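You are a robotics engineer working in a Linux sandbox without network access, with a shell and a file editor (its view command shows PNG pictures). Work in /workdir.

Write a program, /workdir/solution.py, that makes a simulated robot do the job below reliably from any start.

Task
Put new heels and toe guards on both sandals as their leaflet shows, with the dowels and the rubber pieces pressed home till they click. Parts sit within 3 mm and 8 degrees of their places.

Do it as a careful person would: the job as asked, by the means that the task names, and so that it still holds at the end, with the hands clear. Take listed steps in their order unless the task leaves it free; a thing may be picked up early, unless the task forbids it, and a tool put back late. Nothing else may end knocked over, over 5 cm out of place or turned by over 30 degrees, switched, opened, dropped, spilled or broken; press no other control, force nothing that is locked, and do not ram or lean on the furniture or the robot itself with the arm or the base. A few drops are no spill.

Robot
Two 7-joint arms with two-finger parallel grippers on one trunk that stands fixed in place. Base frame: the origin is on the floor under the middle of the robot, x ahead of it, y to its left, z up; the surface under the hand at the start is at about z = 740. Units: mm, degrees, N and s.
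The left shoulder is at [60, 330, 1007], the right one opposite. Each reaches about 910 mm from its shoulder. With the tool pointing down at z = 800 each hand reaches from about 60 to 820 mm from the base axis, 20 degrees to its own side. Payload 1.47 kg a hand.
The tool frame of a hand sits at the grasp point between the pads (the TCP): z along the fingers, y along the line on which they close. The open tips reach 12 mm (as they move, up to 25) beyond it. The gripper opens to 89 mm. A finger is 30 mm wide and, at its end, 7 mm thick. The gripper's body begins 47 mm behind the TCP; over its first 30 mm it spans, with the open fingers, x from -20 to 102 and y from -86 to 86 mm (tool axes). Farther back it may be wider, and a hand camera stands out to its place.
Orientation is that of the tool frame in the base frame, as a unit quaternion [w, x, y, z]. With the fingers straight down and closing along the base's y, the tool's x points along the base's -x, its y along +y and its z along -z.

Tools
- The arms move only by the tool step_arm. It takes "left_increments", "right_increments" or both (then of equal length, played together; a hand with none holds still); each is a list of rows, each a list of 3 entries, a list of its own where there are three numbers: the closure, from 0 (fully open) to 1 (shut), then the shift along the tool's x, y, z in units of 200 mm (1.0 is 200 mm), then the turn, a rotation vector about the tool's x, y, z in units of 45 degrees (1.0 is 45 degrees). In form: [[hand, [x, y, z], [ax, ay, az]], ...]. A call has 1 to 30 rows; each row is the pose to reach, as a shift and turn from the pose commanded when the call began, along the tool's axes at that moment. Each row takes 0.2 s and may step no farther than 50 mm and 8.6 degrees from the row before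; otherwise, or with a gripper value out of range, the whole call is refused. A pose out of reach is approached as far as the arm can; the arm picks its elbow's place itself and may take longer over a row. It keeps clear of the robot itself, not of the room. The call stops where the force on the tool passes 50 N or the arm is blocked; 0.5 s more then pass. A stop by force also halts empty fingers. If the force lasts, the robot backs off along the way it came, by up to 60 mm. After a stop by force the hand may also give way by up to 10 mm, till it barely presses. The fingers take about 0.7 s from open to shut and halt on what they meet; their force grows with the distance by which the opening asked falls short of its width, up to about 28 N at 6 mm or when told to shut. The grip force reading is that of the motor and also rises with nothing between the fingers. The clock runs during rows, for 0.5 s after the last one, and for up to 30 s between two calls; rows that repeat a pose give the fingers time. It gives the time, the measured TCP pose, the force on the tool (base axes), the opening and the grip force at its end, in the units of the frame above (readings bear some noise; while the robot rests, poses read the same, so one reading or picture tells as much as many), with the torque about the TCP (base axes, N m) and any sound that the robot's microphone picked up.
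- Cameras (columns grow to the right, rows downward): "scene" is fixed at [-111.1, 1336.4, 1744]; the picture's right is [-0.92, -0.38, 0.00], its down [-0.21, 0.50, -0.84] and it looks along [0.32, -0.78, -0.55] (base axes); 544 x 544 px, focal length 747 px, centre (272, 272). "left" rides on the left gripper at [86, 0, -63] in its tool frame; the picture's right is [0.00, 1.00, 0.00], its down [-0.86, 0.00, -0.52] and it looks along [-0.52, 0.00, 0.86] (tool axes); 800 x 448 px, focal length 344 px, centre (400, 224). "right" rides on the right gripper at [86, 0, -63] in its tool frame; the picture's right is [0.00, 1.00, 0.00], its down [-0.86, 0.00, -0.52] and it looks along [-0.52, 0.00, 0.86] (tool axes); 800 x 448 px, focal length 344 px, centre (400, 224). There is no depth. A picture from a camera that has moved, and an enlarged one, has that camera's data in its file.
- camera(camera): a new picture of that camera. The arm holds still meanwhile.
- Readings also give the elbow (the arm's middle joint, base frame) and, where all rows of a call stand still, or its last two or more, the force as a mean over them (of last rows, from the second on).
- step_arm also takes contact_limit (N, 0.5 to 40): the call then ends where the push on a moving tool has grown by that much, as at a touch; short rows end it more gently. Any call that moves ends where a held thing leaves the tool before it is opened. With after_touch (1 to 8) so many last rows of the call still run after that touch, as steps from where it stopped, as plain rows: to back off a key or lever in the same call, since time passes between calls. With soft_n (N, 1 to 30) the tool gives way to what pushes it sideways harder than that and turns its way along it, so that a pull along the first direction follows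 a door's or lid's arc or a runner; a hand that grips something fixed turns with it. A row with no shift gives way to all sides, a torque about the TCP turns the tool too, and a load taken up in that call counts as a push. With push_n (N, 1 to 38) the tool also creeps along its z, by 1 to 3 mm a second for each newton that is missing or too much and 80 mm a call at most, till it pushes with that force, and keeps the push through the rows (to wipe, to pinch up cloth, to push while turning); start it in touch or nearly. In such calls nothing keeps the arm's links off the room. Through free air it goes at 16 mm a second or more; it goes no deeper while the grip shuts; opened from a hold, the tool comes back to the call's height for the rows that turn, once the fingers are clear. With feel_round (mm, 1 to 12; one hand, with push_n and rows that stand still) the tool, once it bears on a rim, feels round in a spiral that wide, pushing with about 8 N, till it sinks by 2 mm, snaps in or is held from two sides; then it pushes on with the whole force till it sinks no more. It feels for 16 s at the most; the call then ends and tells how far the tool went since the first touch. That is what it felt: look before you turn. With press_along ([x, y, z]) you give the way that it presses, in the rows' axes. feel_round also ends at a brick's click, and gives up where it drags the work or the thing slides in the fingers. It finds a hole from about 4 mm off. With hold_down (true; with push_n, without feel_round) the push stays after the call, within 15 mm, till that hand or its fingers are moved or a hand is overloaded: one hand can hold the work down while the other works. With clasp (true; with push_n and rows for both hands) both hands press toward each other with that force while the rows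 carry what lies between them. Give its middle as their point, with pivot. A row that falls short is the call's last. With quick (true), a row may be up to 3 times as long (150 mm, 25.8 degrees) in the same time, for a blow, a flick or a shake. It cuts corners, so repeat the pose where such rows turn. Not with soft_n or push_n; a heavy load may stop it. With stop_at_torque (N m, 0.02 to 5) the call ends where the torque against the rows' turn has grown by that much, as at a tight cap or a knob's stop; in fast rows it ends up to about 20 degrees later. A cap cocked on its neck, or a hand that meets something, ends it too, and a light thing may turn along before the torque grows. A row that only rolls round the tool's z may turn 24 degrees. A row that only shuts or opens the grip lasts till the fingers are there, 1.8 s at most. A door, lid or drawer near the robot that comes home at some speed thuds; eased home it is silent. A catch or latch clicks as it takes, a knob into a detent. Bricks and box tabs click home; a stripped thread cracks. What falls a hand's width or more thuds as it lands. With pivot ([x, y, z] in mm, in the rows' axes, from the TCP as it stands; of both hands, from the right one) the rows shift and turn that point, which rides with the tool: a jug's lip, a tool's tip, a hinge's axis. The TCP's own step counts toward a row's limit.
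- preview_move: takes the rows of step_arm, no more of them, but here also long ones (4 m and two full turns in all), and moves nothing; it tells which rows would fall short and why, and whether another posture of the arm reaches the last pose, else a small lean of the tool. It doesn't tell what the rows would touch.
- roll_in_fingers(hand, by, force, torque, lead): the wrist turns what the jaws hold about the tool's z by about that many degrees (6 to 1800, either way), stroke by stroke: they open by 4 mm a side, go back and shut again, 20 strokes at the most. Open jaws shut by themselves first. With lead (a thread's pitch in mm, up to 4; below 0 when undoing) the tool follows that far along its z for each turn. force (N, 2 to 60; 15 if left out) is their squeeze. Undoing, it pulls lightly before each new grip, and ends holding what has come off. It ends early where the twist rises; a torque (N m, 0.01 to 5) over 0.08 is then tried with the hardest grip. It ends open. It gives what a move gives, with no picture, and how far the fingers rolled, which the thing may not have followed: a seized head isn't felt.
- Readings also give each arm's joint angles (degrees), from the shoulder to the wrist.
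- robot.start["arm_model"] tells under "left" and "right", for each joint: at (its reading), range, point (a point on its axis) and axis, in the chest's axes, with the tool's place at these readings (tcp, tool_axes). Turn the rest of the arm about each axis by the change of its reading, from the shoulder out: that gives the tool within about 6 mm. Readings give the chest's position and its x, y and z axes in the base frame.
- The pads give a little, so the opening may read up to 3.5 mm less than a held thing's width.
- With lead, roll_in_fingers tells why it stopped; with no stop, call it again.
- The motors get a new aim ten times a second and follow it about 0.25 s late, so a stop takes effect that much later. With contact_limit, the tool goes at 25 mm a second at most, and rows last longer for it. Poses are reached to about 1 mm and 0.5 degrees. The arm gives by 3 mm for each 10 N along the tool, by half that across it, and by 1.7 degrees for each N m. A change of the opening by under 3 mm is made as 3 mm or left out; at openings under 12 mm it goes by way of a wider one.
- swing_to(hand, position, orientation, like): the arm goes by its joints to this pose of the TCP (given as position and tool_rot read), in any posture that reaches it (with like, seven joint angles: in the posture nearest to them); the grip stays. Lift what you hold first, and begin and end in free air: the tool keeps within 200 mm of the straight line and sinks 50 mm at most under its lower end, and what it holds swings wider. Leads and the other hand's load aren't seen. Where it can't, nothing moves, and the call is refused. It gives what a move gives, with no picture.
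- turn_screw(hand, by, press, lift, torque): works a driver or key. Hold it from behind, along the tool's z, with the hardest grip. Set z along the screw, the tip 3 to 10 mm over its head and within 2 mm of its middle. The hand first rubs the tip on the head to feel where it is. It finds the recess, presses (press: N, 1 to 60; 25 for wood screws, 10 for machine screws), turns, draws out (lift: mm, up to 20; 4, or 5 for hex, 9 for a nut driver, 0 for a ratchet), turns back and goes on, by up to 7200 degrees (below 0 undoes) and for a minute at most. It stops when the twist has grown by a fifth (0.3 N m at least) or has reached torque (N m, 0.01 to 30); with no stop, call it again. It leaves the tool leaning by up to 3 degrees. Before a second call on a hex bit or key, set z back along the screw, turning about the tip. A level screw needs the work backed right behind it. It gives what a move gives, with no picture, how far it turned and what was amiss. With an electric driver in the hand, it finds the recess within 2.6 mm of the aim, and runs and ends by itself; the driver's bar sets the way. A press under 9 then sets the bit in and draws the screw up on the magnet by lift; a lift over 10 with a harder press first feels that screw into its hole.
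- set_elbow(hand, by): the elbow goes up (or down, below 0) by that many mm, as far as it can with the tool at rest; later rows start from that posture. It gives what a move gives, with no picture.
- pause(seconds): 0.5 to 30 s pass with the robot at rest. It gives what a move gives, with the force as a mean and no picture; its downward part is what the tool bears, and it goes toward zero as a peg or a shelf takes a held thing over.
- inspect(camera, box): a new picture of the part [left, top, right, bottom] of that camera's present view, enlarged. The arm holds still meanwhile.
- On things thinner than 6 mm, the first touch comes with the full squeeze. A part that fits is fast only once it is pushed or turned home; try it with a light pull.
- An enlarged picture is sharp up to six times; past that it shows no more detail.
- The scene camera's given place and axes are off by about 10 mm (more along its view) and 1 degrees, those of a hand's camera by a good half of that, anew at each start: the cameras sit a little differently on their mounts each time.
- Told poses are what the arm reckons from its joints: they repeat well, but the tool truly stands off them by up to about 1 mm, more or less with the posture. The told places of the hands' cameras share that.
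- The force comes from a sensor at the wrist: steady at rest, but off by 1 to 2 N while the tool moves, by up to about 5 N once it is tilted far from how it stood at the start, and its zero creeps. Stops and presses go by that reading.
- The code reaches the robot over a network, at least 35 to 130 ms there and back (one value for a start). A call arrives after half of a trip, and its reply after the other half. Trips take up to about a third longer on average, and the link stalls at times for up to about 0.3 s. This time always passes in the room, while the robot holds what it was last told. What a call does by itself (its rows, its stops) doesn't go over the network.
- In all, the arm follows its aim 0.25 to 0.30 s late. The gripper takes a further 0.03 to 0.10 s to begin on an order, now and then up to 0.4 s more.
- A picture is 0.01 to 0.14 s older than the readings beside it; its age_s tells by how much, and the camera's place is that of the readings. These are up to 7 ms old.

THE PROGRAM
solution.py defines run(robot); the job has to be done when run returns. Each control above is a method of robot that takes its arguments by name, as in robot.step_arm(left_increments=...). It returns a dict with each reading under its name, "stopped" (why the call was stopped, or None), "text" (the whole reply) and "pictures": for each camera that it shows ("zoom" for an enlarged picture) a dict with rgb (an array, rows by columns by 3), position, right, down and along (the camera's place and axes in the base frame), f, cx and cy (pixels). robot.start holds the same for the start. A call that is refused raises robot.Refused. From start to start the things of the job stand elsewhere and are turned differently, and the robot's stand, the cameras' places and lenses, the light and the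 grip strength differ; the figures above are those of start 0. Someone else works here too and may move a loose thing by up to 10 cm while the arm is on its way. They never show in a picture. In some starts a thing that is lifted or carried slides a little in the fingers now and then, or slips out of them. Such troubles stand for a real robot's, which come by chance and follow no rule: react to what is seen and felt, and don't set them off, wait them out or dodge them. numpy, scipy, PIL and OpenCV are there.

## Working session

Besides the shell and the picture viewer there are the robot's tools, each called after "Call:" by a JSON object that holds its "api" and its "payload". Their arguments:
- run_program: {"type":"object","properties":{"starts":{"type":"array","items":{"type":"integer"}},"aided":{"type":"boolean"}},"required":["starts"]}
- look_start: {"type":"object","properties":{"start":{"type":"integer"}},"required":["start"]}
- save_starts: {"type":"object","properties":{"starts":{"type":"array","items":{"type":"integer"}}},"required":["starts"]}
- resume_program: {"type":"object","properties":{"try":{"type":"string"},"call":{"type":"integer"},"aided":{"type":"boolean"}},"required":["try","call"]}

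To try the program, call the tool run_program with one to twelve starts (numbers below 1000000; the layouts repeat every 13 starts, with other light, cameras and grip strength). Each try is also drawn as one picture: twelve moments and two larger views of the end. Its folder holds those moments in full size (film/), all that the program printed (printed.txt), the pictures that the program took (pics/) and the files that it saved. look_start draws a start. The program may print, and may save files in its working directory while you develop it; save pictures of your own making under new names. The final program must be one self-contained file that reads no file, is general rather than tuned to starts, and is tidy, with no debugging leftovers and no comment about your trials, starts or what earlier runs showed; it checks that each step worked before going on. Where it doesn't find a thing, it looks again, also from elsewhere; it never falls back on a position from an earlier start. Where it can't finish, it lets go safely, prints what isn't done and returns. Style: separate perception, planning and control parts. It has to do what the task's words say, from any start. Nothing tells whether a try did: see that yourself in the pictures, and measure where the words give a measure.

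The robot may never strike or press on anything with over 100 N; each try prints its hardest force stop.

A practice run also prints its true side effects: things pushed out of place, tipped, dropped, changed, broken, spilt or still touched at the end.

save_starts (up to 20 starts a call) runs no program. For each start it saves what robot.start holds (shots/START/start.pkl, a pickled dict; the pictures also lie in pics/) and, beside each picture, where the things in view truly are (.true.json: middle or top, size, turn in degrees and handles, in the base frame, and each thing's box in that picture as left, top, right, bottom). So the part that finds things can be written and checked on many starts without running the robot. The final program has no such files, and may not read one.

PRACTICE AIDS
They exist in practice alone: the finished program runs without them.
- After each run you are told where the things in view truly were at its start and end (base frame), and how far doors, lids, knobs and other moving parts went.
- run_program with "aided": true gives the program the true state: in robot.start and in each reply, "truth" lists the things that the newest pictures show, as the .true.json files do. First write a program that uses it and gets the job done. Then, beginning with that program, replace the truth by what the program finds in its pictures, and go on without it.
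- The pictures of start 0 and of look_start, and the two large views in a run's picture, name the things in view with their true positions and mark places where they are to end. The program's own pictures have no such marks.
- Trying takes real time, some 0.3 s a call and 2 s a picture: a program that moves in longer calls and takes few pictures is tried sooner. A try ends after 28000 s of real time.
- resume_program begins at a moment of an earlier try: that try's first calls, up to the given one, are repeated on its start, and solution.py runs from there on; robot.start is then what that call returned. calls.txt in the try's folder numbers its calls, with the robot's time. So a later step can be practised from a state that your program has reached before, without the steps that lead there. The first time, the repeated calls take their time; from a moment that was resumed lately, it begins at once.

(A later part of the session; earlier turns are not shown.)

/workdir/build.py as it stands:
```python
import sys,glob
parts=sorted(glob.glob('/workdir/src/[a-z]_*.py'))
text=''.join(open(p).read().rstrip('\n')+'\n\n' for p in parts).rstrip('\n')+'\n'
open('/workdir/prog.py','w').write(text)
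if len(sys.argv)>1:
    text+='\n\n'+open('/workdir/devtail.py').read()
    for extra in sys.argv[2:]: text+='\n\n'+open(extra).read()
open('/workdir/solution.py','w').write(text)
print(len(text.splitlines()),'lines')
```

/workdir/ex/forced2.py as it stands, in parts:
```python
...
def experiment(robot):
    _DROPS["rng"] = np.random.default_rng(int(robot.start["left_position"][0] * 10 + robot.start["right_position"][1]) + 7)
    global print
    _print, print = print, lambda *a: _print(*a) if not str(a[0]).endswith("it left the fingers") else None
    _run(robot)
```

```bash
cd /workdir && cat src/f_job.py devtail.py
```

```text
# =============================================================================
# The job
# =============================================================================

STEPS = [(DOWEL, y) for y in HOLE_PLACES[:, 1]] + [(kind, y) for kind in FLAT_KINDS for y in SANDAL_Y]
NUDGES = ((0, 0), (0, 0), (0, 1.3), (0, -1.3), (1.3, 0), (-1.3, 0))
ATTEMPTS = 12
ASKEW = 3.5  # a part that lies farther off its site is not on its dowels or pins


class Job:
    def __init__(self, robot):
        self.crew = Crew(robot)
        self.scout = Scout(robot, self.crew)
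        self.last_seen = None  # where a part was before it went missing

    @property
    def bench(self):
        return self.scout.bench

    # ----- getting a part into the hand

    def choose(self, kind, site):
        """The part to take next and the plan for it; one that lies badly is seen to first."""
        bench, arms = self.bench, self.crew.arms
        ready = [part for part in bench.spare(kind) if bench.is_ready(part)]
        for part in bench.spare(kind):
            plan = part not in ready and plan_rescue(bench, arms, part)
            if plan:
                return plan, part
        for planner in (partial(plan_transfer, site=site), plan_rescue):
            options = [(plan, part) for part in ready for plan in [planner(bench, arms, part)] if plan]
            if options:
                return min(options, key=lambda option: option[0].cost + 0.4 * arms.index(option[0].arm))
        raise NotToBeHad("no %s is to be seen where a hand can take it" % kind.name)

    def take(self, plan, part):
        """Looks once more at the part and picks it up."""
        bench, arm = self.bench, plan.arm
        self.scout.use(arm)
        arm.ask_opening(plan.opening)
        arm.travel(look_pose(bench, plan, part), bench.travel_z)
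        found = self.scout.sight(arm.look(), part)
        bench.loose.remove(part)
        self.last_seen = part.middle
        if found is None:
            raise Trouble("the %s is no longer where it was" % part.kind.name)
        if not poses_agree(found.pose, part.pose, 15.0, 30.0):
            bench.loose.append(found)
            raise Trouble("the %s lies otherwise than it seemed" % part.kind.name)
        tool = found.pose @ inverse(plan.held)
        bench.snags.append(tool)
        before = shift(*40.0 * way_in(tool)) @ tool
        arm.go(raised_to(before, arm.aim[2, 3]), rest=0)
        if not arm.move(before, tool, step=5.0, touch=4.0) and arm.height_over(tool) > 2.0:
            raise Trouble("something is in the fingers' way to the %s" % part.kind.name)
        arm.grip(plan.width, plan.opening)
        arm.load = Part(part.kind, inverse(arm.pose) @ found.pose)
        self.last_seen = None
        arm.go(shift(z=25.0) @ arm.aim, step=10.0, rest=0)
        bench.snags.pop()

    def hold_of(self, arm):
        """Looks how the part sits in the fingers, and gives that as a plan without a target."""
        arm.go(raised_to(arm.aim, self.bench.table_z + 170.0))
        fit = fit_held(arm.look(), arm.load.kind, arm.load.pose)
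        note("HOLD", _six(inverse(arm.load.pose) @ fit.pose), fit.support)
        if fit.support > 0.45:
            arm.load.pose = fit.pose
        return Plan(arm, arm.load.pose, arm.held_width, None, None, 0.0)

    def set_right(self, arm):
        """Gets the part in the fingers right side up, by way of the other hand if need be. Returns the hold on it."""
        kind, hold = arm.load.kind, self.hold_of(arm)
        if upright_hold(kind, hold.held) is None:
            handover = plan_handover(self.crew.arms, hold, kind)
            if handover is None:
                raise Trouble("the other hand cannot take the %s over" % kind.name)
            note("HANDOVER", arm.side, yaw_and_lean(handover.giving), yaw_and_lean(handover.taking), handover.plan.width, handover.plan.cost)
            self.crew.hand_over(arm, handover)
            hold = self.hold_of(handover.plan.arm)
            self.scout.use(hold.arm)
        held = upright_hold(kind, hold.held)
        hold.arm.load.pose = hold.held if held is None else held
        return hold._replace(held=hold.arm.load.pose)

    def lay_down(self, hold, site):
        """Leaves the part in the fingers on a free spot of the table."""
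        arm, kind = hold.arm, hold.arm.load.kind
        self.scout.use(arm)
        target = plan_laying(self.bench, self.crew.arms, hold, kind, site)
        note("LAY", _six(target))
        tool = target @ inverse(hold.held)
        arm.travel(shift(z=50.0) @ tool, tool[2, 3] + CARRYING_HEIGHT, rest=0)
        arm.move(shift(z=-6.0) @ tool, step=5.0, touch=3.0)
        arm.ease(tool)
        arm.let_go()
        part = Part(kind, target)
        if self.bench.is_ready(part):
            self.bench.loose.append(part)
        else:
            self.last_seen = part.middle
        arm.rise(50.0)

    def fetch(self, kind, site):
        """Takes a part and returns the plan for it; or None if it could only be laid out to be taken better."""
        if len(self.bench.spare(kind)) < self.bench.unfitted(kind) and (self.last_seen is not None or not self.bench.spare(kind)):
            self.scout.search(kind, place_of(site) if self.last_seen is None else self.last_seen)
        self.last_seen = None
        plan, part = self.choose(kind, site)
        note("PLAN", kind.name, plan.arm.side, part.middle, yaw_and_lean(part.pose @ inverse(plan.held)), plan.width, plan.cost, plan.target is None)
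        self.take(plan, part)
        if plan.target is not None:
            return plan
        hold = self.set_right(plan.arm)
        if kind is DOWEL:
            plan = plan_placing(self.bench, hold, kind, site, self.bench.solids())
            if plan.cost < np.inf:
                return plan
        self.lay_down(hold, site)
        return None

    # ----- putting it in its place

    def aim_at(self, view, kind, y):
        """Where a part of this kind has to enter, from the hole, dowels or pins that the view shows."""
        site = self.bench.site(kind, y)
        if kind is DOWEL:
            return fit_hole(view, site)
        if kind is GUARD:
            return fit_pins(view, site)
        hidden = DOWEL_LENGTH - kind.entry
        fits = [fit_standing_dowel(view, self.bench.site(DOWEL, y + side * HOLE_Y), hidden, 4.0) for side in (1, -1)]
        tops = [top_of(fit.pose) for fit in fits]
        note("TOPS", [carry(inverse(site), top).round(2).tolist() for top in tops], [round(f.support, 2) for f in fits])
        across = tops[0] - tops[1]
        pose = shift(*np.mean(tops, 0)[:2], site[2, 3]) @ turn(z=np.degrees(np.arctan2(-across[0], across[1])))
        return Fit(pose, min(fit.support for fit in fits))

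    def line_up(self, arm, spin, y):
        """Looks at the part in the fingers and at its place. Returns how it is held and where it has to go."""
        kind = arm.load.kind
        site = self.bench.site(kind, y)
        tool = site @ spin @ inverse(arm.load.pose)
        back = turn(z=heading(tool))[:3, 0] * (15.0 if kind is DOWEL else 45.0)
        stance = shift(*back) @ shift(z=DOWEL_LENGTH + 20.0 if kind is DOWEL else kind.entry + 25.0) @ tool
        arm.travel(stance, stance[2, 3] + (5.0 if gap(arm.aim, tool) > 20.0 else 0.0))
        view = arm.look()
        grip = fit_held(view, kind, arm.load.pose)
        target = self.aim_at(view.behind([Part(kind, view.tool @ grip.pose).solid]), kind, y)
        note("HELD", _six(inverse(arm.load.pose) @ grip.pose), grip.support, "TARGET", _six(inverse(site) @ target.pose), target.support)
        if not poses_agree(grip.pose, arm.load.pose, 3.0, 4.0):
            arm.load.pose = grip.pose
        return grip.pose, target.pose if target.support > 0.55 else site

    def enter(self, arm, tool):
        """Lowers the part into its hole or onto its dowels or pins. Tells whether it went in."""
        kind = arm.load.kind
        inside = max(kind.entry - 8.0, 0.0)
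        arm.go(raised_to(tool, arm.aim[2, 3]), shift(z=kind.entry + 12.0) @ tool, step=15.0, rest=2)
        arm.sounds.clear()
        note("GOAL", _six(tool), "entry z", tool[2, 3] + kind.entry)
        arm.move(shift(z=inside) @ tool, step=3.0, touch=3.0)
        touched = arm.height_over(tool)
        arm.press(tool, 7.0, 6.0 if kind in RUBBER_KINDS else -inside - 1.0, step=1.5)
        height = arm.height_over(tool)
        note("ENTER", kind.name, touched, height, arm.push)
        if kind is DOWEL:  # it sinks a little under a light push once it is in the hole
            return height < max(touched - 2.2, inside + 1.0)
        return arm.clicked or -1.5 < height < inside + 4.5

    def push_on(self, arm, held, tool):
        """Pushes the part down as far as the fingers' grip allows. Tells whether it is safe to let go."""
        kind = arm.load.kind
        if not kind.clicks:
            arm.move(shift(z=-2.0) @ tool, step=3.0, touch=4.0)
            arm.press(tool, 18.0, -1.5)
        else:
            arm.press(tool, 26.0, 2.5)
        note("END", arm.clicked, arm.height_over(tool), arm.push)
        home = arm.clicked if kind.clicks else abs(arm.height_over(tool)) < 1.6
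        arm.ease(tool)
        if home:
            return True
        view = arm.look()
        x, y, z = place_of(view.tool @ fit_held(view, kind, held).pose) - place_of(tool @ held)
        note("UNSURE", x, y, z)
        return np.hypot(x, y) < 3.5 and z < (7.5 if kind is DOWEL else 4.8)

    def set_on(self, arm, spin, y):
        """Puts the part in the fingers in its place and lets go. Tells whether it clicked."""
        kind = arm.load.kind
        sag = 0.0  # a picture tells distance poorly: by so much the part hangs lower than it seems
        for nudge in NUDGES:
            held, target = self.line_up(arm, spin, y)
            sight = carry(held, kind.shape.middle) - place_of(arm.mount)
            held = shift(*sag * sight / -np.dot(arm.aim[2, :3], sight)) @ held
            tool = target @ shift(*nudge) @ spin @ inverse(held)
            if self.enter(arm, tool):
                if kind in HEEL_KINDS:  # the dowels have play and follow
                    tool = self.bench.site(kind, y) @ spin @ inverse(held)
                if self.push_on(arm, held, tool):
                    arm.let_go()
                    arm.rise(55.0)
                    return arm.clicked
            elif abs(arm.height_over(tool) - kind.entry - 0.5) > 1.3:
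                sag = np.clip(sag + arm.height_over(tool) - kind.entry - 0.5, -6.0, 6.0)
            note("BLOCKED", arm.height_over(tool), arm.force - arm.idle_force, sag)
            arm.ease(tool)
            arm.rise(max(kind.entry - arm.height_over(tool), 0.0) + 15.0)
        raise Trouble("the %s does not go on" % kind.name)

    def inspect(self, views, kind, y):
        """How far, sideways and in height, the views show a part off its site; None if they show none there."""
        site = self.bench.site(kind, y)
        fit = max((fit_on_site(view, kind, site) for view in views), key=lambda fit: fit.support, default=Fit(site, 0.0))
        note("INSPECT", kind.name, _six(inverse(site) @ fit.pose), fit.support)
        height = fit.pose[2, 3] - site[2, 3]
        return (gap(fit.pose, site), height) if fit.support > 0.6 and height > -2.0 else None

    def press_home(self, kind, y):
        """Presses on the part with the finger tips, and makes sure that it ends at its height."""
        top = carry(self.bench.site(kind, y), (0, 0, kind.height))
        opening = 0.0 if kind.clicks else 20.0
        arm, tool = plan_press(self.bench, self.crew.arms, top, opening)
        self.scout.use(arm)
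        arm.ask_opening(opening)
        arm.travel(shift(z=kind.entry + 15.0) @ tool, top[2] + kind.entry + 45.0)
        arm.sounds.clear()
        note("PRESS", _six(tool))
        arm.move(shift(z=-3.0) @ tool, step=3.0, touch=3.0)
        arm.press(tool, 38.0 if kind.clicks else 20.0, 3.5, step=3.0)
        height = arm.height_over(tool)
        note("END", arm.clicked, height, arm.push)
        arm.ease(tool)
        arm.rise(kind.entry + 30.0)
        if not (arm.clicked or abs(height) < 2.2):
            raise Trouble("the %s is %.1f mm off its height" % (kind.name, height))

    # ----- the steps

    def clear_hands(self, site):
        """Frees the hands after a step has failed."""
        self.crew.disengage()
        for arm in self.crew.arms:
            try:
                if arm.load is not None:
                    self.lay_down(self.hold_of(arm), site)
            finally:
                if arm.load is not None:
                    self.last_seen = carry(arm.pose @ arm.load.pose, arm.load.kind.shape.middle)
                    arm.leave_load()

    def fell_into_place(self, kind, y):
        """Tells whether the part that has slipped came down on its site; if so it is pressed home."""
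        site = self.bench.site(kind, y)
        if gap(shift(*self.last_seen), site) > 35.0:
            return False
        off = self.inspect(self.scout.look_closely(carry(site, (0, 0, kind.height))), kind, y)
        if off is None or off[0] > ASKEW:
            return False
        self.press_home(kind, y)
        return True

    def attempt(self, kind, y):
        """One go at putting a part in its place. Tells whether it is there now."""
        site = self.bench.site(kind, y)
        plan = self.fetch(kind, site)
        if plan is None:
            return False
        clicked = self.set_on(plan.arm, placed_at(inverse(site) @ plan.target, (0, 0, 0)), y)
        self.last_seen = place_of(site)
        off = self.inspect([plan.arm.look()], kind, y)
        if off and (clicked if kind.clicks else off[1] < 2.5 and off[0] < ASKEW):
            return True
        if off and off[0] > ASKEW:
            raise Trouble("the %s lies askew" % kind.name)
        self.press_home(kind, y)
        return True

    def fit(self, kind, y):
        """Puts a part in its place, whatever happens on the way. Tells whether that was done."""
        site = self.bench.site(kind, y)
        attempts, mishap = ATTEMPTS, None
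        while attempts > 0:
            attempts -= 1
            try:
                if mishap:
                    self.clear_hands(site)
                if (isinstance(mishap, Slipped) and self.fell_into_place(kind, y)) or self.attempt(kind, y):
                    self.bench.fitted.append(Part(kind, site))
                    self.last_seen = None
                    return True
                mishap = None
            except Trouble as trouble:
                note("TROUBLE", repr(trouble))
                print("%s: %s" % (name_of(kind, y), trouble))
                mishap = trouble
                if isinstance(trouble, Slipped):
                    self.last_seen = trouble.place
                if isinstance(trouble, NotToBeHad):
                    self.bench.loose = self.bench.without(*self.bench.spare(kind)).loose
                    attempts -= ATTEMPTS // 3
                checkpoint(self)
        self.clear_hands(site)
        self.last_seen = None
        return False

    def withdraw(self):
        """Leaves the hands empty and clear of everything."""
        for step in (lambda: self.bench and self.clear_hands(self.bench.stand), *[partial(self.crew.park, arm) for arm in self.crew.arms]):
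            try:
                step()
            except Trouble as trouble:
                print(trouble)


def name_of(kind, y):
    return "%s on the %s sandal" % (kind.name, "left" if y > 0 else "right")


def run(robot):
    job = Job(robot)
    left_over = list(STEPS)
    try:
        job.scout.get_bearings()
        for kind, y in STEPS:
            checkpoint(job)
            beneath = [other for other, at in left_over[:left_over.index((kind, y))] if at * y > 0 and other is not kind]
            if (kind is GUARD or not beneath) and job.fit(kind, y):
                left_over.remove((kind, y))
    except Trouble as trouble:
        print(trouble)
    job.withdraw()
    print("Not done: " + ", ".join(name_of(*step) for step in left_over) if left_over else "All parts are on.")
# ---- development only: records what happens
import pickle as _pickle, time as _time, traceback as _tb, sys as _sys
_LOG = {"calls": [], "views": [], "fits": []}
_TXT = open("trace.txt", "w")
def note(*a):
    print(*[np.round(x, 2).tolist() if isinstance(x, (np.ndarray, float, np.floating)) else x for x in a], file=_TXT); _TXT.flush()
def _six(p): return np.r_[place_of(p), rotation_vector(p)]
class _Rec:
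    def __init__(s, robot):
        s._r = robot; s.start = robot.start; s.Refused = robot.Refused; s.n = 0; s.k = 0; s.truth = robot.start.get("truth")
        for k, p in robot.start.get("pictures", {}).items(): p["n"] = 0; p["name"] = k; p["k"] = 0
        _LOG["rec"] = s
    def __getattr__(s, name):
        def call(**k):
            r = getattr(s._r, name)(**k); s.n += 1
            for kk, p in r.get("pictures", {}).items(): s.k += 1; p["n"] = s.n; p["name"] = kk; p["k"] = s.k
            if r.get("truth") is not None: s.truth = r["truth"]
            _LOG["calls"].append((s.n, name, k, {a: b for a, b in r.items() if a != "pictures"}))
            if name == "step_arm":
                h = "left" if "left_increments" in k else "right"
                ex = [l[:110] for l in r["text"].split("\n") if not l.startswith(("left", "right", "chest", "clock", "truth"))]
                note("   #%d" % s.n, h[0], len(k[h + "_increments"]), r["clock"], r[h + "_position"], "F", r[h + "_wrist_force"], "w", r[h + "_grip_width"], "j7", r[h + "_joint angles"][6], ex or "")
            else: note("   #%d" % s.n, name, k)
            return r
        return call
_view_init = View.__init__
def _vi(self, picture, tcp, opening, mount, *a):
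    _view_init(self, picture, tcp, opening, mount, *a)
    self.n = len(_LOG["views"])
    _LOG["views"].append(dict(picture={k: v for k, v in picture.items() if k != "rgb"}, tcp=tcp, opening=opening, mount=mount,
                              truth=_LOG["rec"].truth, caller=[f.name for f in _tb.extract_stack()[-6:-1]]))
View.__init__ = _vi
_fit_shape = fit_shape
def fit_shape(view, shape, pose, freedom, *a, **k):
    f = _fit_shape(view, shape, pose, freedom, *a, **k)
    view = view[-1] if isinstance(view, list) else view
    pts = shape.edges(carry(inverse(f.pose), view.eye))[0]
    w = carry(f.pose, pts)
    _LOG["fits"].append(dict(view=view.n, start=pose, pose=f.pose, support=f.support, freedom=freedom, px=np.float32(view.project(w[view.shows(w)])),
                             caller=_sys._getframe(1).f_code.co_name))
    return f
_run = run
def run(robot):
    t = _time.time()
    try:
        (globals().get("experiment") or _run)(_Rec(robot))
    except Exception:
        _tb.print_exc(file=_TXT); _TXT.flush(); print("EXC", repr(_sys.exc_info()[1]), [f.name for f in _tb.extract_tb(_sys.exc_info()[2])][2:])
    finally:
        _LOG["pictures"] = _LOG["rec"].k; n = _LOG.pop("rec").n
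        _pickle.dump(_LOG, open("log.pkl", "wb"))
        print("calls", n, "real", round(_time.time() - t))
def _freeze(o):
    if isinstance(o, Kind): return ("__kind", o.name)
    if isinstance(o, _Rec): return ("__robot",)
    if isinstance(o, (Arm, Bench, Part, Reach, Job, Crew, Scout)): return ("__obj", id(o), type(o).__name__, {k: _freeze(v) for k, v in o.__dict__.items() if k != "readings"})
    if isinstance(o, list): return [_freeze(x) for x in o]
    if isinstance(o, dict): return {k: _freeze(v) for k, v in o.items()}
    return o
def _thaw(o, robot, readings, seen):
    if isinstance(o, tuple) and o and isinstance(o[0], str):
        if o[0] == "__kind": return {k.name: k for k in (DOWEL, RACK) + FLAT_KINDS}[o[1]]
        if o[0] == "__robot": return robot
        if o[0] == "__obj":
            if o[1] not in seen:
                x = seen[o[1]] = object.__new__(globals()[o[2]])
                x.__dict__.update({k: _thaw(v, robot, readings, seen) for k, v in o[3].items()})
                if o[2] == "Arm": x.readings = readings
            return seen[o[1]]
    if isinstance(o, list): return [_thaw(x, robot, readings, seen) for x in o]
    if isinstance(o, dict): return {k: _thaw(v, robot, readings, seen) for k, v in o.items()}
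    return o
def checkpoint(job):
    n = _LOG["rec"].n
    _LOG.setdefault("checkpoints", {})[n] = _freeze(job); note("CHECKPOINT", n)
def restore(robot, folder, n):
    robot.n = n
    return _thaw(_pickle.load(open("/workdir/runs/%s/log.pkl" % folder, "rb"))["checkpoints"][n], robot, dict(robot.start), {})
```

```bash
cd /workdir && python3 - <<'E'
s=open('ex/forced2.py').read()
s=s.replace("    global print\n","").replace("""    _print, print = print, lambda *a: _print(*a) if not str(a[0]).endswith("it left the fingers") else None\n""","")
open('ex/forced2.py','w').write(s)
E
tail -4 ex/forced2.py; python3 build.py dev ex/forced2.py; cat truth.py nt.sh tr.sh vw.py | head -80
```

```text
Scout.examine = _ex
def experiment(robot):
    _DROPS["rng"] = np.random.default_rng(int(robot.start["left_position"][0] * 10 + robot.start["right_position"][1]) + 7)
    _run(robot)
2293 lines
"""truth.py run name [from] : prints the truth of things with that name whenever it changes by more than 6 mm and rests"""
from off import *
r=Run(sys.argv[1]); last=None; prev=None; k=0
for n,name,a,rep in r.log['calls']:
    if rep.get('truth') and n>=int(sys.argv[3] if len(sys.argv)>3 else 0) and n<=int(sys.argv[4] if len(sys.argv)>4 else 1e9):
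        b=np.array([t['centre']+[t['tilt']] for t in rep['truth'] if t['name']==sys.argv[2]])
        if last is None or b.shape!=last.shape or (b.size and np.abs(b-last).max()>6):
            print(n,np.int32(b).tolist()); last=b; k+=1
            if k>25: break
#!/bin/bash
grep -v '^   #' /workdir/runs/$1/trace.txt | grep -E "$2" | sed -e 's/np.float64//' -e 's/array//' -e 's/\(\.[0-9][0-9]\)[0-9]*/\1/g' -e 's/, / /g' | cut -c1-${3:-150}
#!/bin/bash
# tr.sh run from to
awk -v a="#$2 " -v b="#$3 " 'index($0,a){f=1} f{print} index($0,b){exit}' /workdir/runs/$1/trace.txt | sed -e "s/'stopped in row \([0-9]*\).*force on the tool changed[^']*'/touch \1/" -e 's/np.float64//' -e 's/array//' -e 's/^ *//' -e "s/ {'camera.*//" | cut -c1-${4:-170}
"""vw.py run [caller-substring or indices] -> sheet of overlays in /tmp/o.png"""
from off import *
r=Run(sys.argv[1])
if len(sys.argv)==2:
    for i,v in enumerate(r.log['views']): print(i,v['picture']['n'],v['picture']['name'],v['caller'][-3:-1],end=' | ')
    sys.exit()
ids=[]
for a in sys.argv[2].split(','):
    ids+= [int(a)] if a.lstrip('-').isdigit() else [i for i,v in enumerate(r.log['views']) if a in v['caller']]
last=int(sys.argv[3]) if len(sys.argv)>3 else 3
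cols=int(sys.argv[4]) if len(sys.argv)>4 else 2
ims=[r.overlay(i%r.n,last) if last else cv2.imread(r.file(i%r.n)) for i in ids]
sheet(ims,'/tmp/o.png',min(cols,len(ims)),800 if cols<=2 else 1600//cols,[str(i) for i in ids])
```

Call:
{"api": "run_program", "payload": {"starts": [2,3,5,6,8,11], "aided": true}}

```text
start 2: the program ran to its end; ended at 1318 s after 573 calls; force stops 0; side effects: sd lift1 on the floor; picture: runs/025_start2/film.png
truly, at the start (base frame, mm): heel lift middle [379.0, 217.0, 744.0], turned 148.0 degrees; heel block middle [592.0, 195.0, 755.0], turned 135.0 degrees; heel lift middle [433.0, 131.0, 744.0], turned -78.0 degrees; heel block middle [682.0, 188.0, 755.0], turned -150.0 degrees; dowel middle [339.0, 90.0, 773.0], turned -88.0 degrees; dowel middle [340.0, 45.0, 773.0], turned -88.0 degrees; heel tip middle [694.0, -233.0, 745.0], turned -1.0 degrees; toe guard middle [525.0, -217.0, 745.0], turned 176.0 degrees; dowel middle [342.0, 0.0, 773.0], turned -88.0 degrees; dowel middle [343.0, -45.0, 773.0], turned -88.0 degrees; heel tip middle [449.0, -179.0, 745.0], turned 147.0 degrees; toe guard middle [598.0, -209.0, 745.0], turned -123.0 degrees; dowel block middle [341.0, 22.0, 751.0], turned -88.0 degrees; battery pack middle [400.0, 350.0, 751.0], turned -90.0 degrees; phone middle [510.0, 350.0, 779.0], turned -90.0 degrees; foam cover middle [580.0, 315.0, 766.0], turned -90.0 degrees
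truly, at the end (base frame, mm): heel lift middle [478.0, 50.0, 819.0], turned -90.0 degrees; heel block middle [592.0, 195.0, 755.0], turned 135.0 degrees; heel block middle [478.0, 50.0, 838.0], turned -91.0 degrees; dowel middle [480.0, -60.0, 831.0], turned -90.0 degrees; heel tip middle [694.0, -233.0, 745.0], turned -1.0 degrees; toe guard middle [660.0, 50.0, 858.0], turned -88.0 degrees; dowel middle [315.0, -73.0, 745.0], turned 58.0 degrees; heel tip middle [479.0, 50.0, 859.0], turned -90.0 degrees; toe guard middle [659.0, -70.0, 858.0], turned -90.0 degrees; microphone middle [580.0, 395.0, 786.0], turned -90.0 degrees; phone middle [510.0, 350.0, 779.0], turned -90.0 degrees; ring light base middle [540.0, 550.0, 756.0], turned -90.0 degrees; battery pack middle [400.0, 350.0, 751.0], turned -90.0 degrees; lower pole middle [650.0, 395.0, 789.0], turned -90.0 degrees; ring light parts board middle [580.0, 350.0, 752.0], turned -90.0 degrees; foam cover middle [580.0, 315.0, 766.0], turned -90.0 degrees
dowel on the left sandal: it left the fingers
dowel on the right sandal: no dowel is to be seen where a hand can take it
dowel on the right sandal: no dowel is to be seen where a hand can take it
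dowel on the right sandal: no dowel is to be seen where a hand can take it
heel lift on the left sandal: it left the fingers
heel lift on the left sandal: the fingers shut to 0.0 mm, not to 53.2
heel lift on the left sandal: there is no free spot for the heel lift
heel lift on the left sandal: it left the fingers
heel tip on the left sandal: it left the fingers
toe guard on the left sandal: it left the fingers
Not done: dowel on the right sandal, heel lift on the right sandal, heel block on the right sandal, heel tip on the right sandal
calls 573 real 1274

start 3: the program ran to its end; ended at 1492 s after 762 calls; force stops 0; side effects: none; picture: runs/025_start3/film.png
truly, at the start (base frame, mm): heel lift middle [255.0, 199.0, 744.0], turned -8.0 degrees; heel block middle [482.0, 148.0, 755.0], turned 5.0 degrees; heel lift middle [379.0, 177.0, 744.0], turned -39.0 degrees; heel block middle [563.0, 202.0, 755.0], turned -173.0 degrees; dowel middle [318.0, 78.0, 773.0], turned -91.0 degrees; dowel middle [317.0, 33.0, 773.0], turned -91.0 degrees; heel tip middle [405.0, -239.0, 745.0], turned -154.0 degrees; toe guard middle [236.0, -128.0, 745.0], turned -98.0 degrees; dowel middle [316.0, -12.0, 773.0], turned -91.0 degrees; dowel middle [315.0, -57.0, 773.0], turned -91.0 degrees; heel tip middle [587.0, -197.0, 745.0], turned 40.0 degrees; toe guard middle [497.0, -188.0, 745.0], turned -83.0 degrees; dowel block middle [316.0, 10.0, 751.0], turned -91.0 degrees; phone middle [410.0, 350.0, 779.0], turned -90.0 degrees; foam cover middle [480.0, 315.0, 766.0], turned -90.0 degrees; sandal leaflet middle [719.0, 67.0, 873.0], turned -89.0 degrees
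truly, at the end (base frame, mm): heel lift middle [378.0, -70.0, 819.0], turned -91.0 degrees; heel block middle [378.0, -70.0, 838.0], turned -90.0 degrees; heel lift middle [379.0, 51.0, 819.0], turned -89.0 degrees; heel block middle [378.0, 51.0, 838.0], turned -90.0 degrees; dowel middle [380.0, -59.0, 831.0], turned -9.0 degrees; dowel middle [380.0, -81.0, 831.0], turned 180.0 degrees; heel tip middle [379.0, 50.0, 859.0], turned -89.0 degrees; toe guard middle [559.0, -70.0, 858.0], turned -90.0 degrees; heel tip middle [372.0, 199.0, 763.0], turned 0.0 degrees; microphone middle [480.0, 395.0, 786.0], turned -90.0 degrees; ring light base middle [440.0, 550.0, 756.0], turned -90.0 degrees; lower pole middle [550.0, 395.0, 789.0], turned -90.0 degrees; phone middle [410.0, 350.0, 779.0], turned -90.0 degrees; ring light parts board middle [480.0, 350.0, 752.0], turned -90.0 degrees; foam cover middle [480.0, 315.0, 766.0], turned -90.0 degrees; upper pole middle [550.0, 305.0, 781.0], turned -90.0 degrees
dowel on the right sandal: it left the fingers
dowel on the right sandal: the fingers shut to 0.0 mm, not to 10.0
heel lift on the left sandal: it left the fingers
heel lift on the right sandal: it left the fingers
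heel block on the left sandal: it left the fingers
heel tip on the left sandal: it left the fingers
heel tip on the right sandal: no heel tip is to be seen where a hand can take it
heel tip on the right sandal: the heel tip is no longer where it was
heel tip on the right sandal: it left the fingers
heel tip on the right sandal: the right hand does not get to [343. -57. 995.]
heel tip on the right sandal: the right hand does not get to [344. -56. 990.]
heel tip on the right sandal: the right hand does not get to [343. -57. 995.]
heel tip on the right sandal: the right hand does not get to [344. -55. 990.]
Not done: heel tip on the right sandal
calls 762 real 1436

start 5: the program ran to its end; ended at 1209 s after 641 calls; force stops 0; side effects: none; picture: runs/025_start5/film.png
truly, at the start (base frame, mm): heel lift middle [274.0, 200.0, 744.0], turned 146.0 degrees; heel block middle [434.0, 188.0, 755.0], turned -91.0 degrees; heel lift middle [359.0, 160.0, 744.0], turned -89.0 degrees; heel block middle [573.0, 168.0, 755.0], turned -13.0 degrees; dowel middle [240.0, 63.0, 773.0], turned -94.0 degrees; dowel middle [237.0, 18.0, 773.0], turned -94.0 degrees; heel tip middle [403.0, -169.0, 745.0], turned -63.0 degrees; toe guard middle [251.0, -148.0, 745.0], turned 101.0 degrees; dowel middle [234.0, -27.0, 773.0], turned -94.0 degrees; dowel middle [231.0, -72.0, 773.0], turned -94.0 degrees; heel tip middle [566.0, -180.0, 745.0], turned -26.0 degrees; toe guard middle [323.0, -146.0, 745.0], turned -2.0 degrees; phone middle [410.0, 350.0, 779.0], turned -90.0 degrees; dowel block middle [235.0, -5.0, 751.0], turned -94.0 degrees; foam cover middle [480.0, 315.0, 766.0], turned -90.0 degrees; battery pack middle [300.0, 350.0, 751.0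], turned -90.0 degrees
truly, at the end (base frame, mm): heel lift middle [378.0, 49.0, 819.0], turned -90.0 degrees; heel block middle [378.0, 50.0, 838.0], turned -90.0 degrees; heel lift middle [379.0, -70.0, 819.0], turned -90.0 degrees; heel block middle [378.0, -70.0, 838.0], turned -90.0 degrees; heel tip middle [379.0, -70.0, 859.0], turned -89.0 degrees; toe guard middle [560.0, 50.0, 858.0], turned -90.0 degrees; heel tip middle [379.0, 50.0, 859.0], turned -90.0 degrees; toe guard middle [559.0, -70.0, 858.0], turned -90.0 degrees; microphone middle [480.0, 395.0, 786.0], turned -90.0 degrees; ring light base middle [440.0, 550.0, 756.0], turned -90.0 degrees; lower pole middle [550.0, 395.0, 789.0], turned -90.0 degrees; phone middle [410.0, 350.0, 779.0], turned -90.0 degrees; ring light parts board middle [480.0, 350.0, 752.0], turned -90.0 degrees; foam cover middle [480.0, 315.0, 766.0], turned -90.0 degrees; upper pole middle [550.0, 305.0, 781.0], turned -90.0 degrees; ring light leaflet middle [734.0, 550.0, 873.0], turned -90.0 degrees
heel lift on the left sandal: it left the fingers
heel lift on the right sandal: it left the fingers
heel block on the left sandal: it left the fingers
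heel block on the right sandal: it left the fingers
heel tip on the right sandal: it left the fingers
toe guard on the left sandal: it left the fingers
toe guard on the right sandal: it left the fingers
toe guard on the right sandal: the toe guard lies otherwise than it seemed
All parts are on.
calls 641 real 1185

start 6: the program ran to its end; ended at 1068 s after 526 calls; force stops 0; side effects: none; picture: runs/025_start6/film.png
truly, at the start (base frame, mm): heel lift middle [311.0, 53.0, 744.0], turned 71.0 degrees; heel block middle [421.0, 50.0, 755.0], turned -122.0 degrees; heel lift middle [302.0, 151.0, 744.0], turned -147.0 degrees; heel block middle [509.0, 54.0, 755.0], turned -85.0 degrees; dowel middle [281.0, -21.0, 773.0], turned -78.0 degrees; dowel middle [291.0, -65.0, 773.0], turned -78.0 degrees; heel tip middle [431.0, -300.0, 745.0], turned -149.0 degrees; toe guard middle [290.0, -293.0, 745.0], turned -155.0 degrees; dowel middle [300.0, -109.0, 773.0], turned -78.0 degrees; dowel middle [310.0, -153.0, 773.0], turned -78.0 degrees; heel tip middle [529.0, -291.0, 745.0], turned -140.0 degrees; toe guard middle [358.0, -264.0, 745.0], turned -91.0 degrees; dowel block middle [296.0, -87.0, 751.0], turned -78.0 degrees; phone middle [410.0, 250.0, 779.0], turned -90.0 degrees; foam cover middle [480.0, 215.0, 766.0], turned -90.0 degrees; upper pole middle [550.0, 205.0, 781.0], turned -90.0 degrees
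truly, at the end (base frame, mm): heel lift middle [378.0, -51.0, 819.0], turned -90.0 degrees; heel block middle [378.0, -170.0, 838.0], turned -90.0 degrees; heel block middle [379.0, -50.0, 838.0], turned -90.0 degrees; heel tip middle [379.0, -50.0, 859.0], turned -90.0 degrees; ring light base middle [440.0, 450.0, 756.0], turned -90.0 degrees; microphone middle [480.0, 295.0, 786.0], turned -90.0 degrees; lower pole middle [550.0, 295.0, 789.0], turned -90.0 degrees; ring light leaflet middle [734.0, 450.0, 873.0], turned -90.0 degrees; phone middle [410.0, 250.0, 779.0], turned -90.0 degrees; ring light parts board middle [480.0, 250.0, 752.0], turned -90.0 degrees; foam cover middle [480.0, 215.0, 766.0], turned -90.0 degrees; battery pack middle [300.0, 250.0, 751.0], turned -90.0 degrees; upper pole middle [550.0, 205.0, 781.0], turned -90.0 degrees
heel lift on the left sandal: it left the fingers
heel block on the left sandal: it left the fingers
heel block on the right sandal: the heel block is no longer where it was
heel block on the right sandal: it left the fingers
heel tip on the left sandal: it left the fingers
heel tip on the right sandal: it left the fingers
toe guard on the left sandal: it left the fingers
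toe guard on the right sandal: no toe guard is to be seen where a hand can take it
toe guard on the right sandal: no toe guard is to be seen where a hand can take it
toe guard on the right sandal: no toe guard is to be seen where a hand can take it
Not done: toe guard on the right sandal
calls 526 real 1043

start 8: the program ran to its end; ended at 1556 s after 670 calls; force stops 0; side effects: sd tip0 on the floor; picture: runs/025_start8/film.png
truly, at the start (base frame, mm): heel lift middle [297.0, 138.0, 744.0], turned 92.0 degrees; heel block middle [447.0, 193.0, 755.0], turned 112.0 degrees; heel lift middle [327.0, 247.0, 744.0], turned -177.0 degrees; heel block middle [546.0, 137.0, 755.0], turned 129.0 degrees; dowel middle [288.0, 52.0, 773.0], turned -97.0 degrees; dowel middle [283.0, 7.0, 773.0], turned -97.0 degrees; heel tip middle [627.0, -229.0, 745.0], turned 98.0 degrees; toe guard middle [448.0, -182.0, 745.0], turned 40.0 degrees; dowel middle [277.0, -38.0, 773.0], turned -97.0 degrees; dowel middle [271.0, -82.0, 773.0], turned -97.0 degrees; heel tip middle [532.0, -148.0, 745.0], turned -117.0 degrees; toe guard middle [551.0, -219.0, 745.0], turned -169.0 degrees; foam cover middle [480.0, 315.0, 766.0], turned -90.0 degrees; phone middle [410.0, 350.0, 779.0], turned -90.0 degrees; upper pole middle [550.0, 305.0, 781.0], turned -90.0 degrees; microphone middle [480.0, 395.0, 786.0], turned -90.0 degrees
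truly, at the end (base frame, mm): heel lift middle [378.0, -70.0, 819.0], turned -89.0 degrees; heel block middle [379.0, 50.0, 838.0], turned -90.0 degrees; heel lift middle [379.0, 49.0, 819.0], turned -90.0 degrees; heel block middle [378.0, -70.0, 838.0], turned -89.0 degrees; dowel middle [380.0, -81.0, 831.0], turned -90.0 degrees; dowel middle [380.0, -59.0, 831.0], turned -90.0 degrees; toe guard middle [560.0, 50.0, 858.0], turned -90.0 degrees; heel tip middle [379.0, 50.0, 859.0], turned -90.0 degrees; toe guard middle [559.0, -70.0, 858.0], turned -90.0 degrees; microphone middle [480.0, 395.0, 786.0], turned -90.0 degrees; ring light base middle [440.0, 550.0, 756.0], turned -90.0 degrees; lower pole middle [550.0, 395.0, 789.0], turned -90.0 degrees; phone middle [410.0, 350.0, 779.0], turned -90.0 degrees; ring light parts board middle [480.0, 350.0, 752.0], turned -90.0 degrees; foam cover middle [480.0, 315.0, 766.0], turned -90.0 degrees; upper pole middle [550.0, 305.0, 781.0], turned -90.0 degrees
dowel on the left sandal: it left the fingers
heel lift on the left sandal: it left the fingers
heel lift on the right sandal: it left the fingers
heel lift on the right sandal: it left the fingers
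heel block on the left sandal: it left the fingers
heel tip on the left sandal: it left the fingers
heel tip on the left sandal: the fingers shut to 0.0 mm, not to 49.3
heel tip on the right sandal: no heel tip is to be seen where a hand can take it
heel tip on the right sandal: no heel tip is to be seen where a hand can take it
heel tip on the right sandal: no heel tip is to be seen where a hand can take it
toe guard on the left sandal: it left the fingers
toe guard on the right sandal: something is in the fingers' way to the toe guard
Not done: heel tip on the right sandal
calls 670 real 1475

start 11: the program ran to its end; ended at 2067 s after 944 calls; force stops 0; side effects: none; picture: runs/025_start11/film.png
truly, at the start (base frame, mm): heel lift middle [263.0, 295.0, 744.0], turned 97.0 degrees; heel block middle [412.0, 199.0, 755.0], turned 41.0 degrees; heel lift middle [300.0, 200.0, 744.0], turned -21.0 degrees; heel block middle [537.0, 200.0, 755.0], turned 87.0 degrees; dowel middle [290.0, 70.0, 773.0], turned -89.0 degrees; dowel middle [291.0, 25.0, 773.0], turned -89.0 degrees; heel tip middle [487.0, -157.0, 745.0], turned 85.0 degrees; toe guard middle [248.0, -133.0, 745.0], turned -146.0 degrees; dowel middle [292.0, -20.0, 773.0], turned -89.0 degrees; dowel middle [293.0, -65.0, 773.0], turned -89.0 degrees; heel tip middle [564.0, -160.0, 745.0], turned 158.0 degrees; toe guard middle [326.0, -130.0, 745.0], turned -92.0 degrees; sandal leaflet middle [734.0, 40.0, 873.0], turned -90.0 degrees; phone middle [410.0, 400.0, 779.0], turned -90.0 degrees; dowel block middle [291.0, 2.0, 751.0], turned -89.0 degrees; foam cover middle [480.0, 365.0, 766.0], turned -90.0 degrees
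truly, at the end (base frame, mm): heel lift middle [379.0, -20.0, 819.0], turned -90.0 degrees; heel block middle [379.0, -19.0, 838.0], turned -90.0 degrees; heel lift middle [379.0, 100.0, 819.0], turned -90.0 degrees; heel block middle [378.0, 99.0, 838.0], turned -90.0 degrees; heel tip middle [379.0, -20.0, 859.0], turned -90.0 degrees; toe guard middle [559.0, -20.0, 858.0], turned -90.0 degrees; heel tip middle [379.0, 100.0, 859.0], turned -90.0 degrees; toe guard middle [560.0, 100.0, 858.0], turned -90.0 degrees; microphone middle [480.0, 445.0, 786.0], turned -90.0 degrees; phone middle [410.0, 400.0, 779.0], turned -90.0 degrees; lower pole middle [550.0, 445.0, 789.0], turned -90.0 degrees; foam cover middle [480.0, 365.0, 766.0], turned -90.0 degrees; ring light parts board middle [480.0, 400.0, 752.0], turned -90.0 degrees; upper pole middle [550.0, 355.0, 781.0], turned -90.0 degrees; battery pack middle [300.0, 400.0, 751.0], turned -90.0 degrees; ring light leaflet middle [734.0, 600.0, 873.0], turned -90.0 degrees
dowel on the right sandal: it left the fingers
dowel on the right sandal: the dowel is no longer where it was
dowel on the right sandal: something is in the fingers' way to the dowel
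dowel on the right sandal: the dowel is no longer where it was
dowel on the right sandal: the dowel is no longer where it was
dowel on the right sandal: no dowel is to be seen where a hand can take it
dowel on the right sandal: the left hand met something on its way
dowel on the right sandal: the left hand does not get to [234. 205. 820.]
heel lift on the left sandal: it left the fingers
heel lift on the right sandal: it left the fingers
heel block on the right sandal: it left the fingers
heel tip on the right sandal: no heel tip is to be seen where a hand can take it
heel tip on the right sandal: it left the fingers
toe guard on the left sandal: it left the fingers
toe guard on the left sandal: there is no free spot for the toe guard
toe guard on the right sandal: it left the fingers
All parts are on.
calls 944 real 2411
```

```bash
cd /workdir && ./nt.sh 025_start3 "DROP|HANDOVER|TROUBLE|SHORT|SWING|PLAN|HOLD|LAY|EXAMINE|CHECKP" 170 | tail -42
```

```text
HOLD [0.04 -0.17 -0.08 -0.08 -0.2 0.05] 0.87
LAY [400.89 194.59 764.56 -89.89 3.73 3.91]
EXAMINE heel tip [396.16 191.18 759.6] [399.01 199.13 764.63] tilt 90.0 0.69 False False
PLAN heel tip left [399.01 199.13 764.63] ((-179.11) ([-1.54e-04  6.34e-16  0.00e+00])) 10.0 0.0 True
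HOLD [0.41 -0.07 0.05 0.07 -0.6 -2.69] 0.62
HANDOVER left ((-45.43) ([  0.20 -89.94   0.        ])) (np.float64(112.07) array([-82.65 -35.47   0.        ])) 57.44 8.67
SHORT [5.06 -4.47 -2.54 -2.99 1.05 -0.39] [87.1 -106.5 -107.2 174.0 -174.8 39.7 175.1]
SHORT [5.06 -4.47 -2.54 -2.99 1.05 -0.39] [87.1 -106.5 -107.2 174.0 -174.8 39.7 175.1]
SHORT [3.82 -5.03 -2.04 -2.52 0.91 -0.08] [87.3 -107.0 -107.8 173.8 -176.0 39.6 175.6]
TROUBLE OutOfReach('the right hand does not get to [344. -56. 990.]')
CHECKPOINT 600
HOLD [-0.68 0.49 -0.08 -0.51 -0.25 -0.84] 0.63
SHORT [0.46 -1.11 -1.6 0.03 0.25 -0.12] [27.4 -14.9 -45.8 118.5 -11.4 72.3 53.7]
LAY [375.89 194.68 765.92 -80.78 -50.14 -49.73]
EXAMINE heel tip [371.41 189.42 757.14] [375.64 198.55 763.62] tilt 90.0 0.81 False False
PLAN heel tip left [375.64 198.55 763.62] ((179.79) ([-1.26e-04 -1.70e-16  0.00e+00])) 10.0 0.0 True
HOLD [1.07 -0.67 -0.33 0.0 -0.35 3.1] 0.83
HANDOVER left ((-45.00) ([  0.12 -89.96   0.        ])) (np.float64(140.08) array([-89.60    8.08   0.        ])) 49.31 2.64
SHORT [4.21 1.73 -3.24 -3.25 -0.44 -0.43] [87.4 -105.1 -105.9 174.8 -175.1 40.5 149.0]
SHORT [3.82 1.3 -3.24 -2.61 -0.3 -0.07] [82.6 -115.6 -118.5 174.9 -175.8 41.0 134.0]
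SHORT [3.82 1.3 -3.24 -2.61 -0.3 -0.07] [82.6 -115.6 -118.5 174.9 -175.8 41.0 134.0]
TROUBLE OutOfReach('the right hand does not get to [343. -57. 995.]')
CHECKPOINT 642
HOLD [-0.04 0.09 -0.19 -0.29 -0.41 0.06] 0.84
LAY [400.89 194.59 764.7 -90.06 3.86 4.39]
EXAMINE heel tip [395.5 190.12 756.56] [398.69 199.19 764.69] tilt 89.99 0.66 False False
PLAN heel tip left [398.69 199.19 764.69] ((-178.56) ([-6.18e-03 -5.83e-15  0.00e+00])) 10.0 0.0 True
HOLD [0.25 0.35 -0.17 -0.44 -0.62 -3.04] 0.58
HANDOVER left ((-44.95) ([ -0.38 -90.10    0.        ])) (np.float64(109.69) array([-81.32  -38.79   0.        ])) 57.44 8.69
SHORT [2.98 -3.65 -4.72 -3.07 0.83 -0.18] [86.0 -108.1 -109.7 174.4 -175.3 39.4 175.2]
SHORT [2.85 -4.58 -3.87 -3.07 0.83 -0.18] [86.4 -108.3 -109.3 174.2 -174.9 39.6 175.0]
SHORT [2.85 -4.58 -3.87 -3.07 0.83 -0.18] [86.4 -108.3 -109.3 174.2 -174.9 39.6 175.0]
TROUBLE OutOfReach('the right hand does not get to [344. -55. 990.]')
CHECKPOINT 684
HOLD [3.61 3.01 0.31 -0.64 0.36 -19.76] 0.77
SHORT [-0.37 -0.14 2.0 0.19 -0.13 -0.25] [19.7 -13.3 -39.5 119.2 -8.7 71.4 53.1]
LAY [375.89 194.68 766.15 -72.46 -65.36 -66.7]
CHECKPOINT 699
PLAN toe guard right [497.03 -188.03 745.25] ((97.25) ([0. 0. 0.])) 32.6 0.0 False
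SHORT [-0.32 -1.73 -1.85 0.18 -0.31 0.28] [30.3 9.2 -12.5 129.0 3.4 41.8 98.5]
CHECKPOINT 729
PLAN toe guard right [236.31 -127.67 745.25] ((-98.29) ([0. 0. 0.])) 32.6 0.0 False
```

```bash
cd /workdir && ./nt.sh 025_start2 "DROP|HANDOVER|TROUBLE|SHORT|SWING|PLAN|HOLD|LAY|EXAMINE|TRUE" 150 | head -60; python3 truth.py 025_start2 "heel lift" | head -20
```

```text
PLAN dowel left [342.53 -45.22 772.78] ((91.81) ([0. 0. 0.])) 10.0 0.0 False
DROP dowel 4 [424.3 23.1 945.0]
TROUBLE Slipped('it left the fingers')
EXAMINE dowel [316.32 -72.77 748.29] [315.1 -73.32 744.78] tilt 90.0 0.86 False False
  TRUE [([315.0 -73.0 745.0] 90)]
PLAN dowel left [341.26 -0.47 772.78] ((91.84) ([0. 0. 0.])) 10.0 0.0 False
PLAN dowel left [339.81 44.51 772.78] ((91.84) ([0. 0. 0.])) 10.0 0.0 False
PLAN dowel left [338.36 89.49 772.78] ((91.84) ([0. 0. 0.])) 10.0 0.0 False
TROUBLE NotToBeHad('no dowel is to be seen where a hand can take it')
EXAMINE dowel [361.37 -35.51 758.86] [359.27 -33.66 766.78] tilt 89.99 0.47 False False
  TRUE []
EXAMINE dowel [327.44 -83.64 742.15] [314.78 -73.16 744.78] tilt 89.99 0.81 False False
  TRUE [([315.0 -73.0 745.0] 90)]
TROUBLE NotToBeHad('no dowel is to be seen where a hand can take it')
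EXAMINE dowel [361.08 -35.51 758.46] [359.4 -33.62 766.61] tilt 90.0 0.46 False False
  TRUE []
EXAMINE dowel [361.42 77.64 752.11] [355.67 78.97 766.26] tilt 89.96 0.42 False False
  TRUE []
EXAMINE dowel [339.12 -85.16 758.34] [315.54 -74.37 744.79] tilt 90.0 0.79 False False
  TRUE [([315.0 -73.0 745.0] 90)]
TROUBLE NotToBeHad('no dowel is to be seen where a hand can take it')
PLAN heel lift left [432.46 130.86 743.78] ((-77.84) ([0. 0. 0.])) 56.2 0.0 False
DROP heel lift 10 [477.5 2.8 911.8]
TROUBLE Slipped('it left the fingers')
EXAMINE heel lift [394.18 -20.26 743.23] [394.6 -20.47 743.78] tilt 180.0 0.93 False False
  TRUE [([395.0 -21.0 744.0] 180)]
PLAN heel lift right [394.6 -20.47 743.78] ((-17.20) ([-4.78e-05  1.50e-21  0.00e+00])) 56.2 1.72 True
HOLD [0.18 -0.08 0.22 -0.31 0.17 0.18] 0.79
HANDOVER right ((75.11) ([ 23.10 -86.87   0.        ])) (np.float64(-164.88) array([ 86.78 -23.44   0.        ])) 53.24 3.36
TROUBLE Trouble('the fingers shut to 0.0 mm not to 53.2')
HOLD [-0.08 -0.37 -13.01 -0.86 1.08 -0.18] 0.63
TROUBLE Trouble('there is no free spot for the heel lift')
EXAMINE heel lift [398.23 -236.44 744.41] [398.18 -236.56 743.79] tilt 180.0 0.85 False False
  TRUE [([398.0 -236.0 744.0] 180)]
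PLAN heel lift right [398.18 -236.56 743.79] ((-105.08) ([ 1.00e-03 -1.46e-19  0.00e+00])) 56.2 0.68 True
HOLD [0.22 -0.27 0.13 0.19 -0.37 -0.28] 0.83
HANDOVER right ((60.09) ([ 44.63 -77.86   0.        ])) (np.float64(-150.21) array([ 77.96 -44.46   0.        ])) 53.24 3.12
TROUBLE Slipped('it left the fingers')
EXAMINE heel lift [316.31 -74.37 744.79] [326.21 -66.91 757.34] tilt 89.97 0.44 False False
  TRUE []
EXAMINE heel lift [501.99 329.96 743.4] [507.88 332.86 715.97] tilt 90.07 0.47 True False
  TRUE []
EXAMINE heel lift [337.03 80.85 750.36] [338.36 80.22 759.55] tilt 159.32 0.33 True False
  TRUE []
EXAMINE heel lift [312.75 -28.49 759.84] [316.23 -38.62 763.7] tilt 82.19 0.41 False False
  TRUE []
EXAMINE heel lift [534.25 374.7 746.41] [519.41 374.33 766.71] tilt 83.74 0.48 False False
  TRUE []
EXAMINE heel lift [317.26 42.9 756.57] [317.95 64.58 782.5] tilt 90.0 0.35 False False
  TRUE []
EXAMINE heel lift [385.7 14.98 772.16] [374.79 36.13 782.68] tilt 116.13 0.35 False False
  TRUE []
EXAMINE heel lift [365.43 -34.08 748.0] [345.29 -36.93 760.69] tilt 7.51 0.45 True False
  TRUE []
EXAMINE heel lift [387.0 53.3 774.25] [376.42 74.83 792.46] tilt 112.24 0.37 False False
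  TRUE []
SHORT [-0.09 -1.37 -1.82 0.24 -0.36 0.26] [33.1 7.9 27.3 118.2 -8.5 57.9 137.2]
EXAMINE heel lift [311.38 72.64 760.57] [318.82 47.65 752.87] tilt 93.64 0.42 True False
  TRUE []
EXAMINE heel lift [532.8 264.87 746.92] [555.33 266.84 752.27] tilt 102.96 0.37 False False
1 [[379, 217, 744, 0], [433, 131, 744, 0]]
201 [[379, 217, 744, 0], [432, 131, 769, 0]]
202 [[379, 217, 744, 0], [395, -21, 744, 180]]
219 [[379, 217, 744, 0], [395, -21, 769, 180]]
221 [[379, 217, 744, 0], [395, -21, 891, 180]]
224 [[379, 217, 744, 0], [405, -114, 995, 180]]
225 [[379, 217, 744, 0], [400, -236, 1005, 180]]
229 [[379, 217, 744, 0], [399, -10, 996, 90]]
237 [[379, 217, 744, 0], [399, -74, 996, 90]]
238 [[379, 217, 744, 0], [397, -237, 1009, 179]]
242 [[379, 217, 744, 0], [398, -237, 902, 179]]
243 [[379, 217, 744, 0], [398, -237, 793, 179]]
244 [[379, 217, 744, 0], [398, -237, 756, 179]]
245 [[379, 217, 744, 0], [398, -236, 744, 180]]
263 [[379, 217, 744, 0], [398, -236, 769, 180]]
264 [[379, 217, 744, 0], [398, -237, 891, 180]]
266 [[379, 217, 744, 0], [399, -231, 989, 180]]
267 [[379, 217, 744, 0], [400, -229, 996, 180]]
271 [[379, 217, 744, 0], [399, 0, 995, 90]]
278 [[379, 217, 744, 0], [400, 60, 997, 90]]
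```

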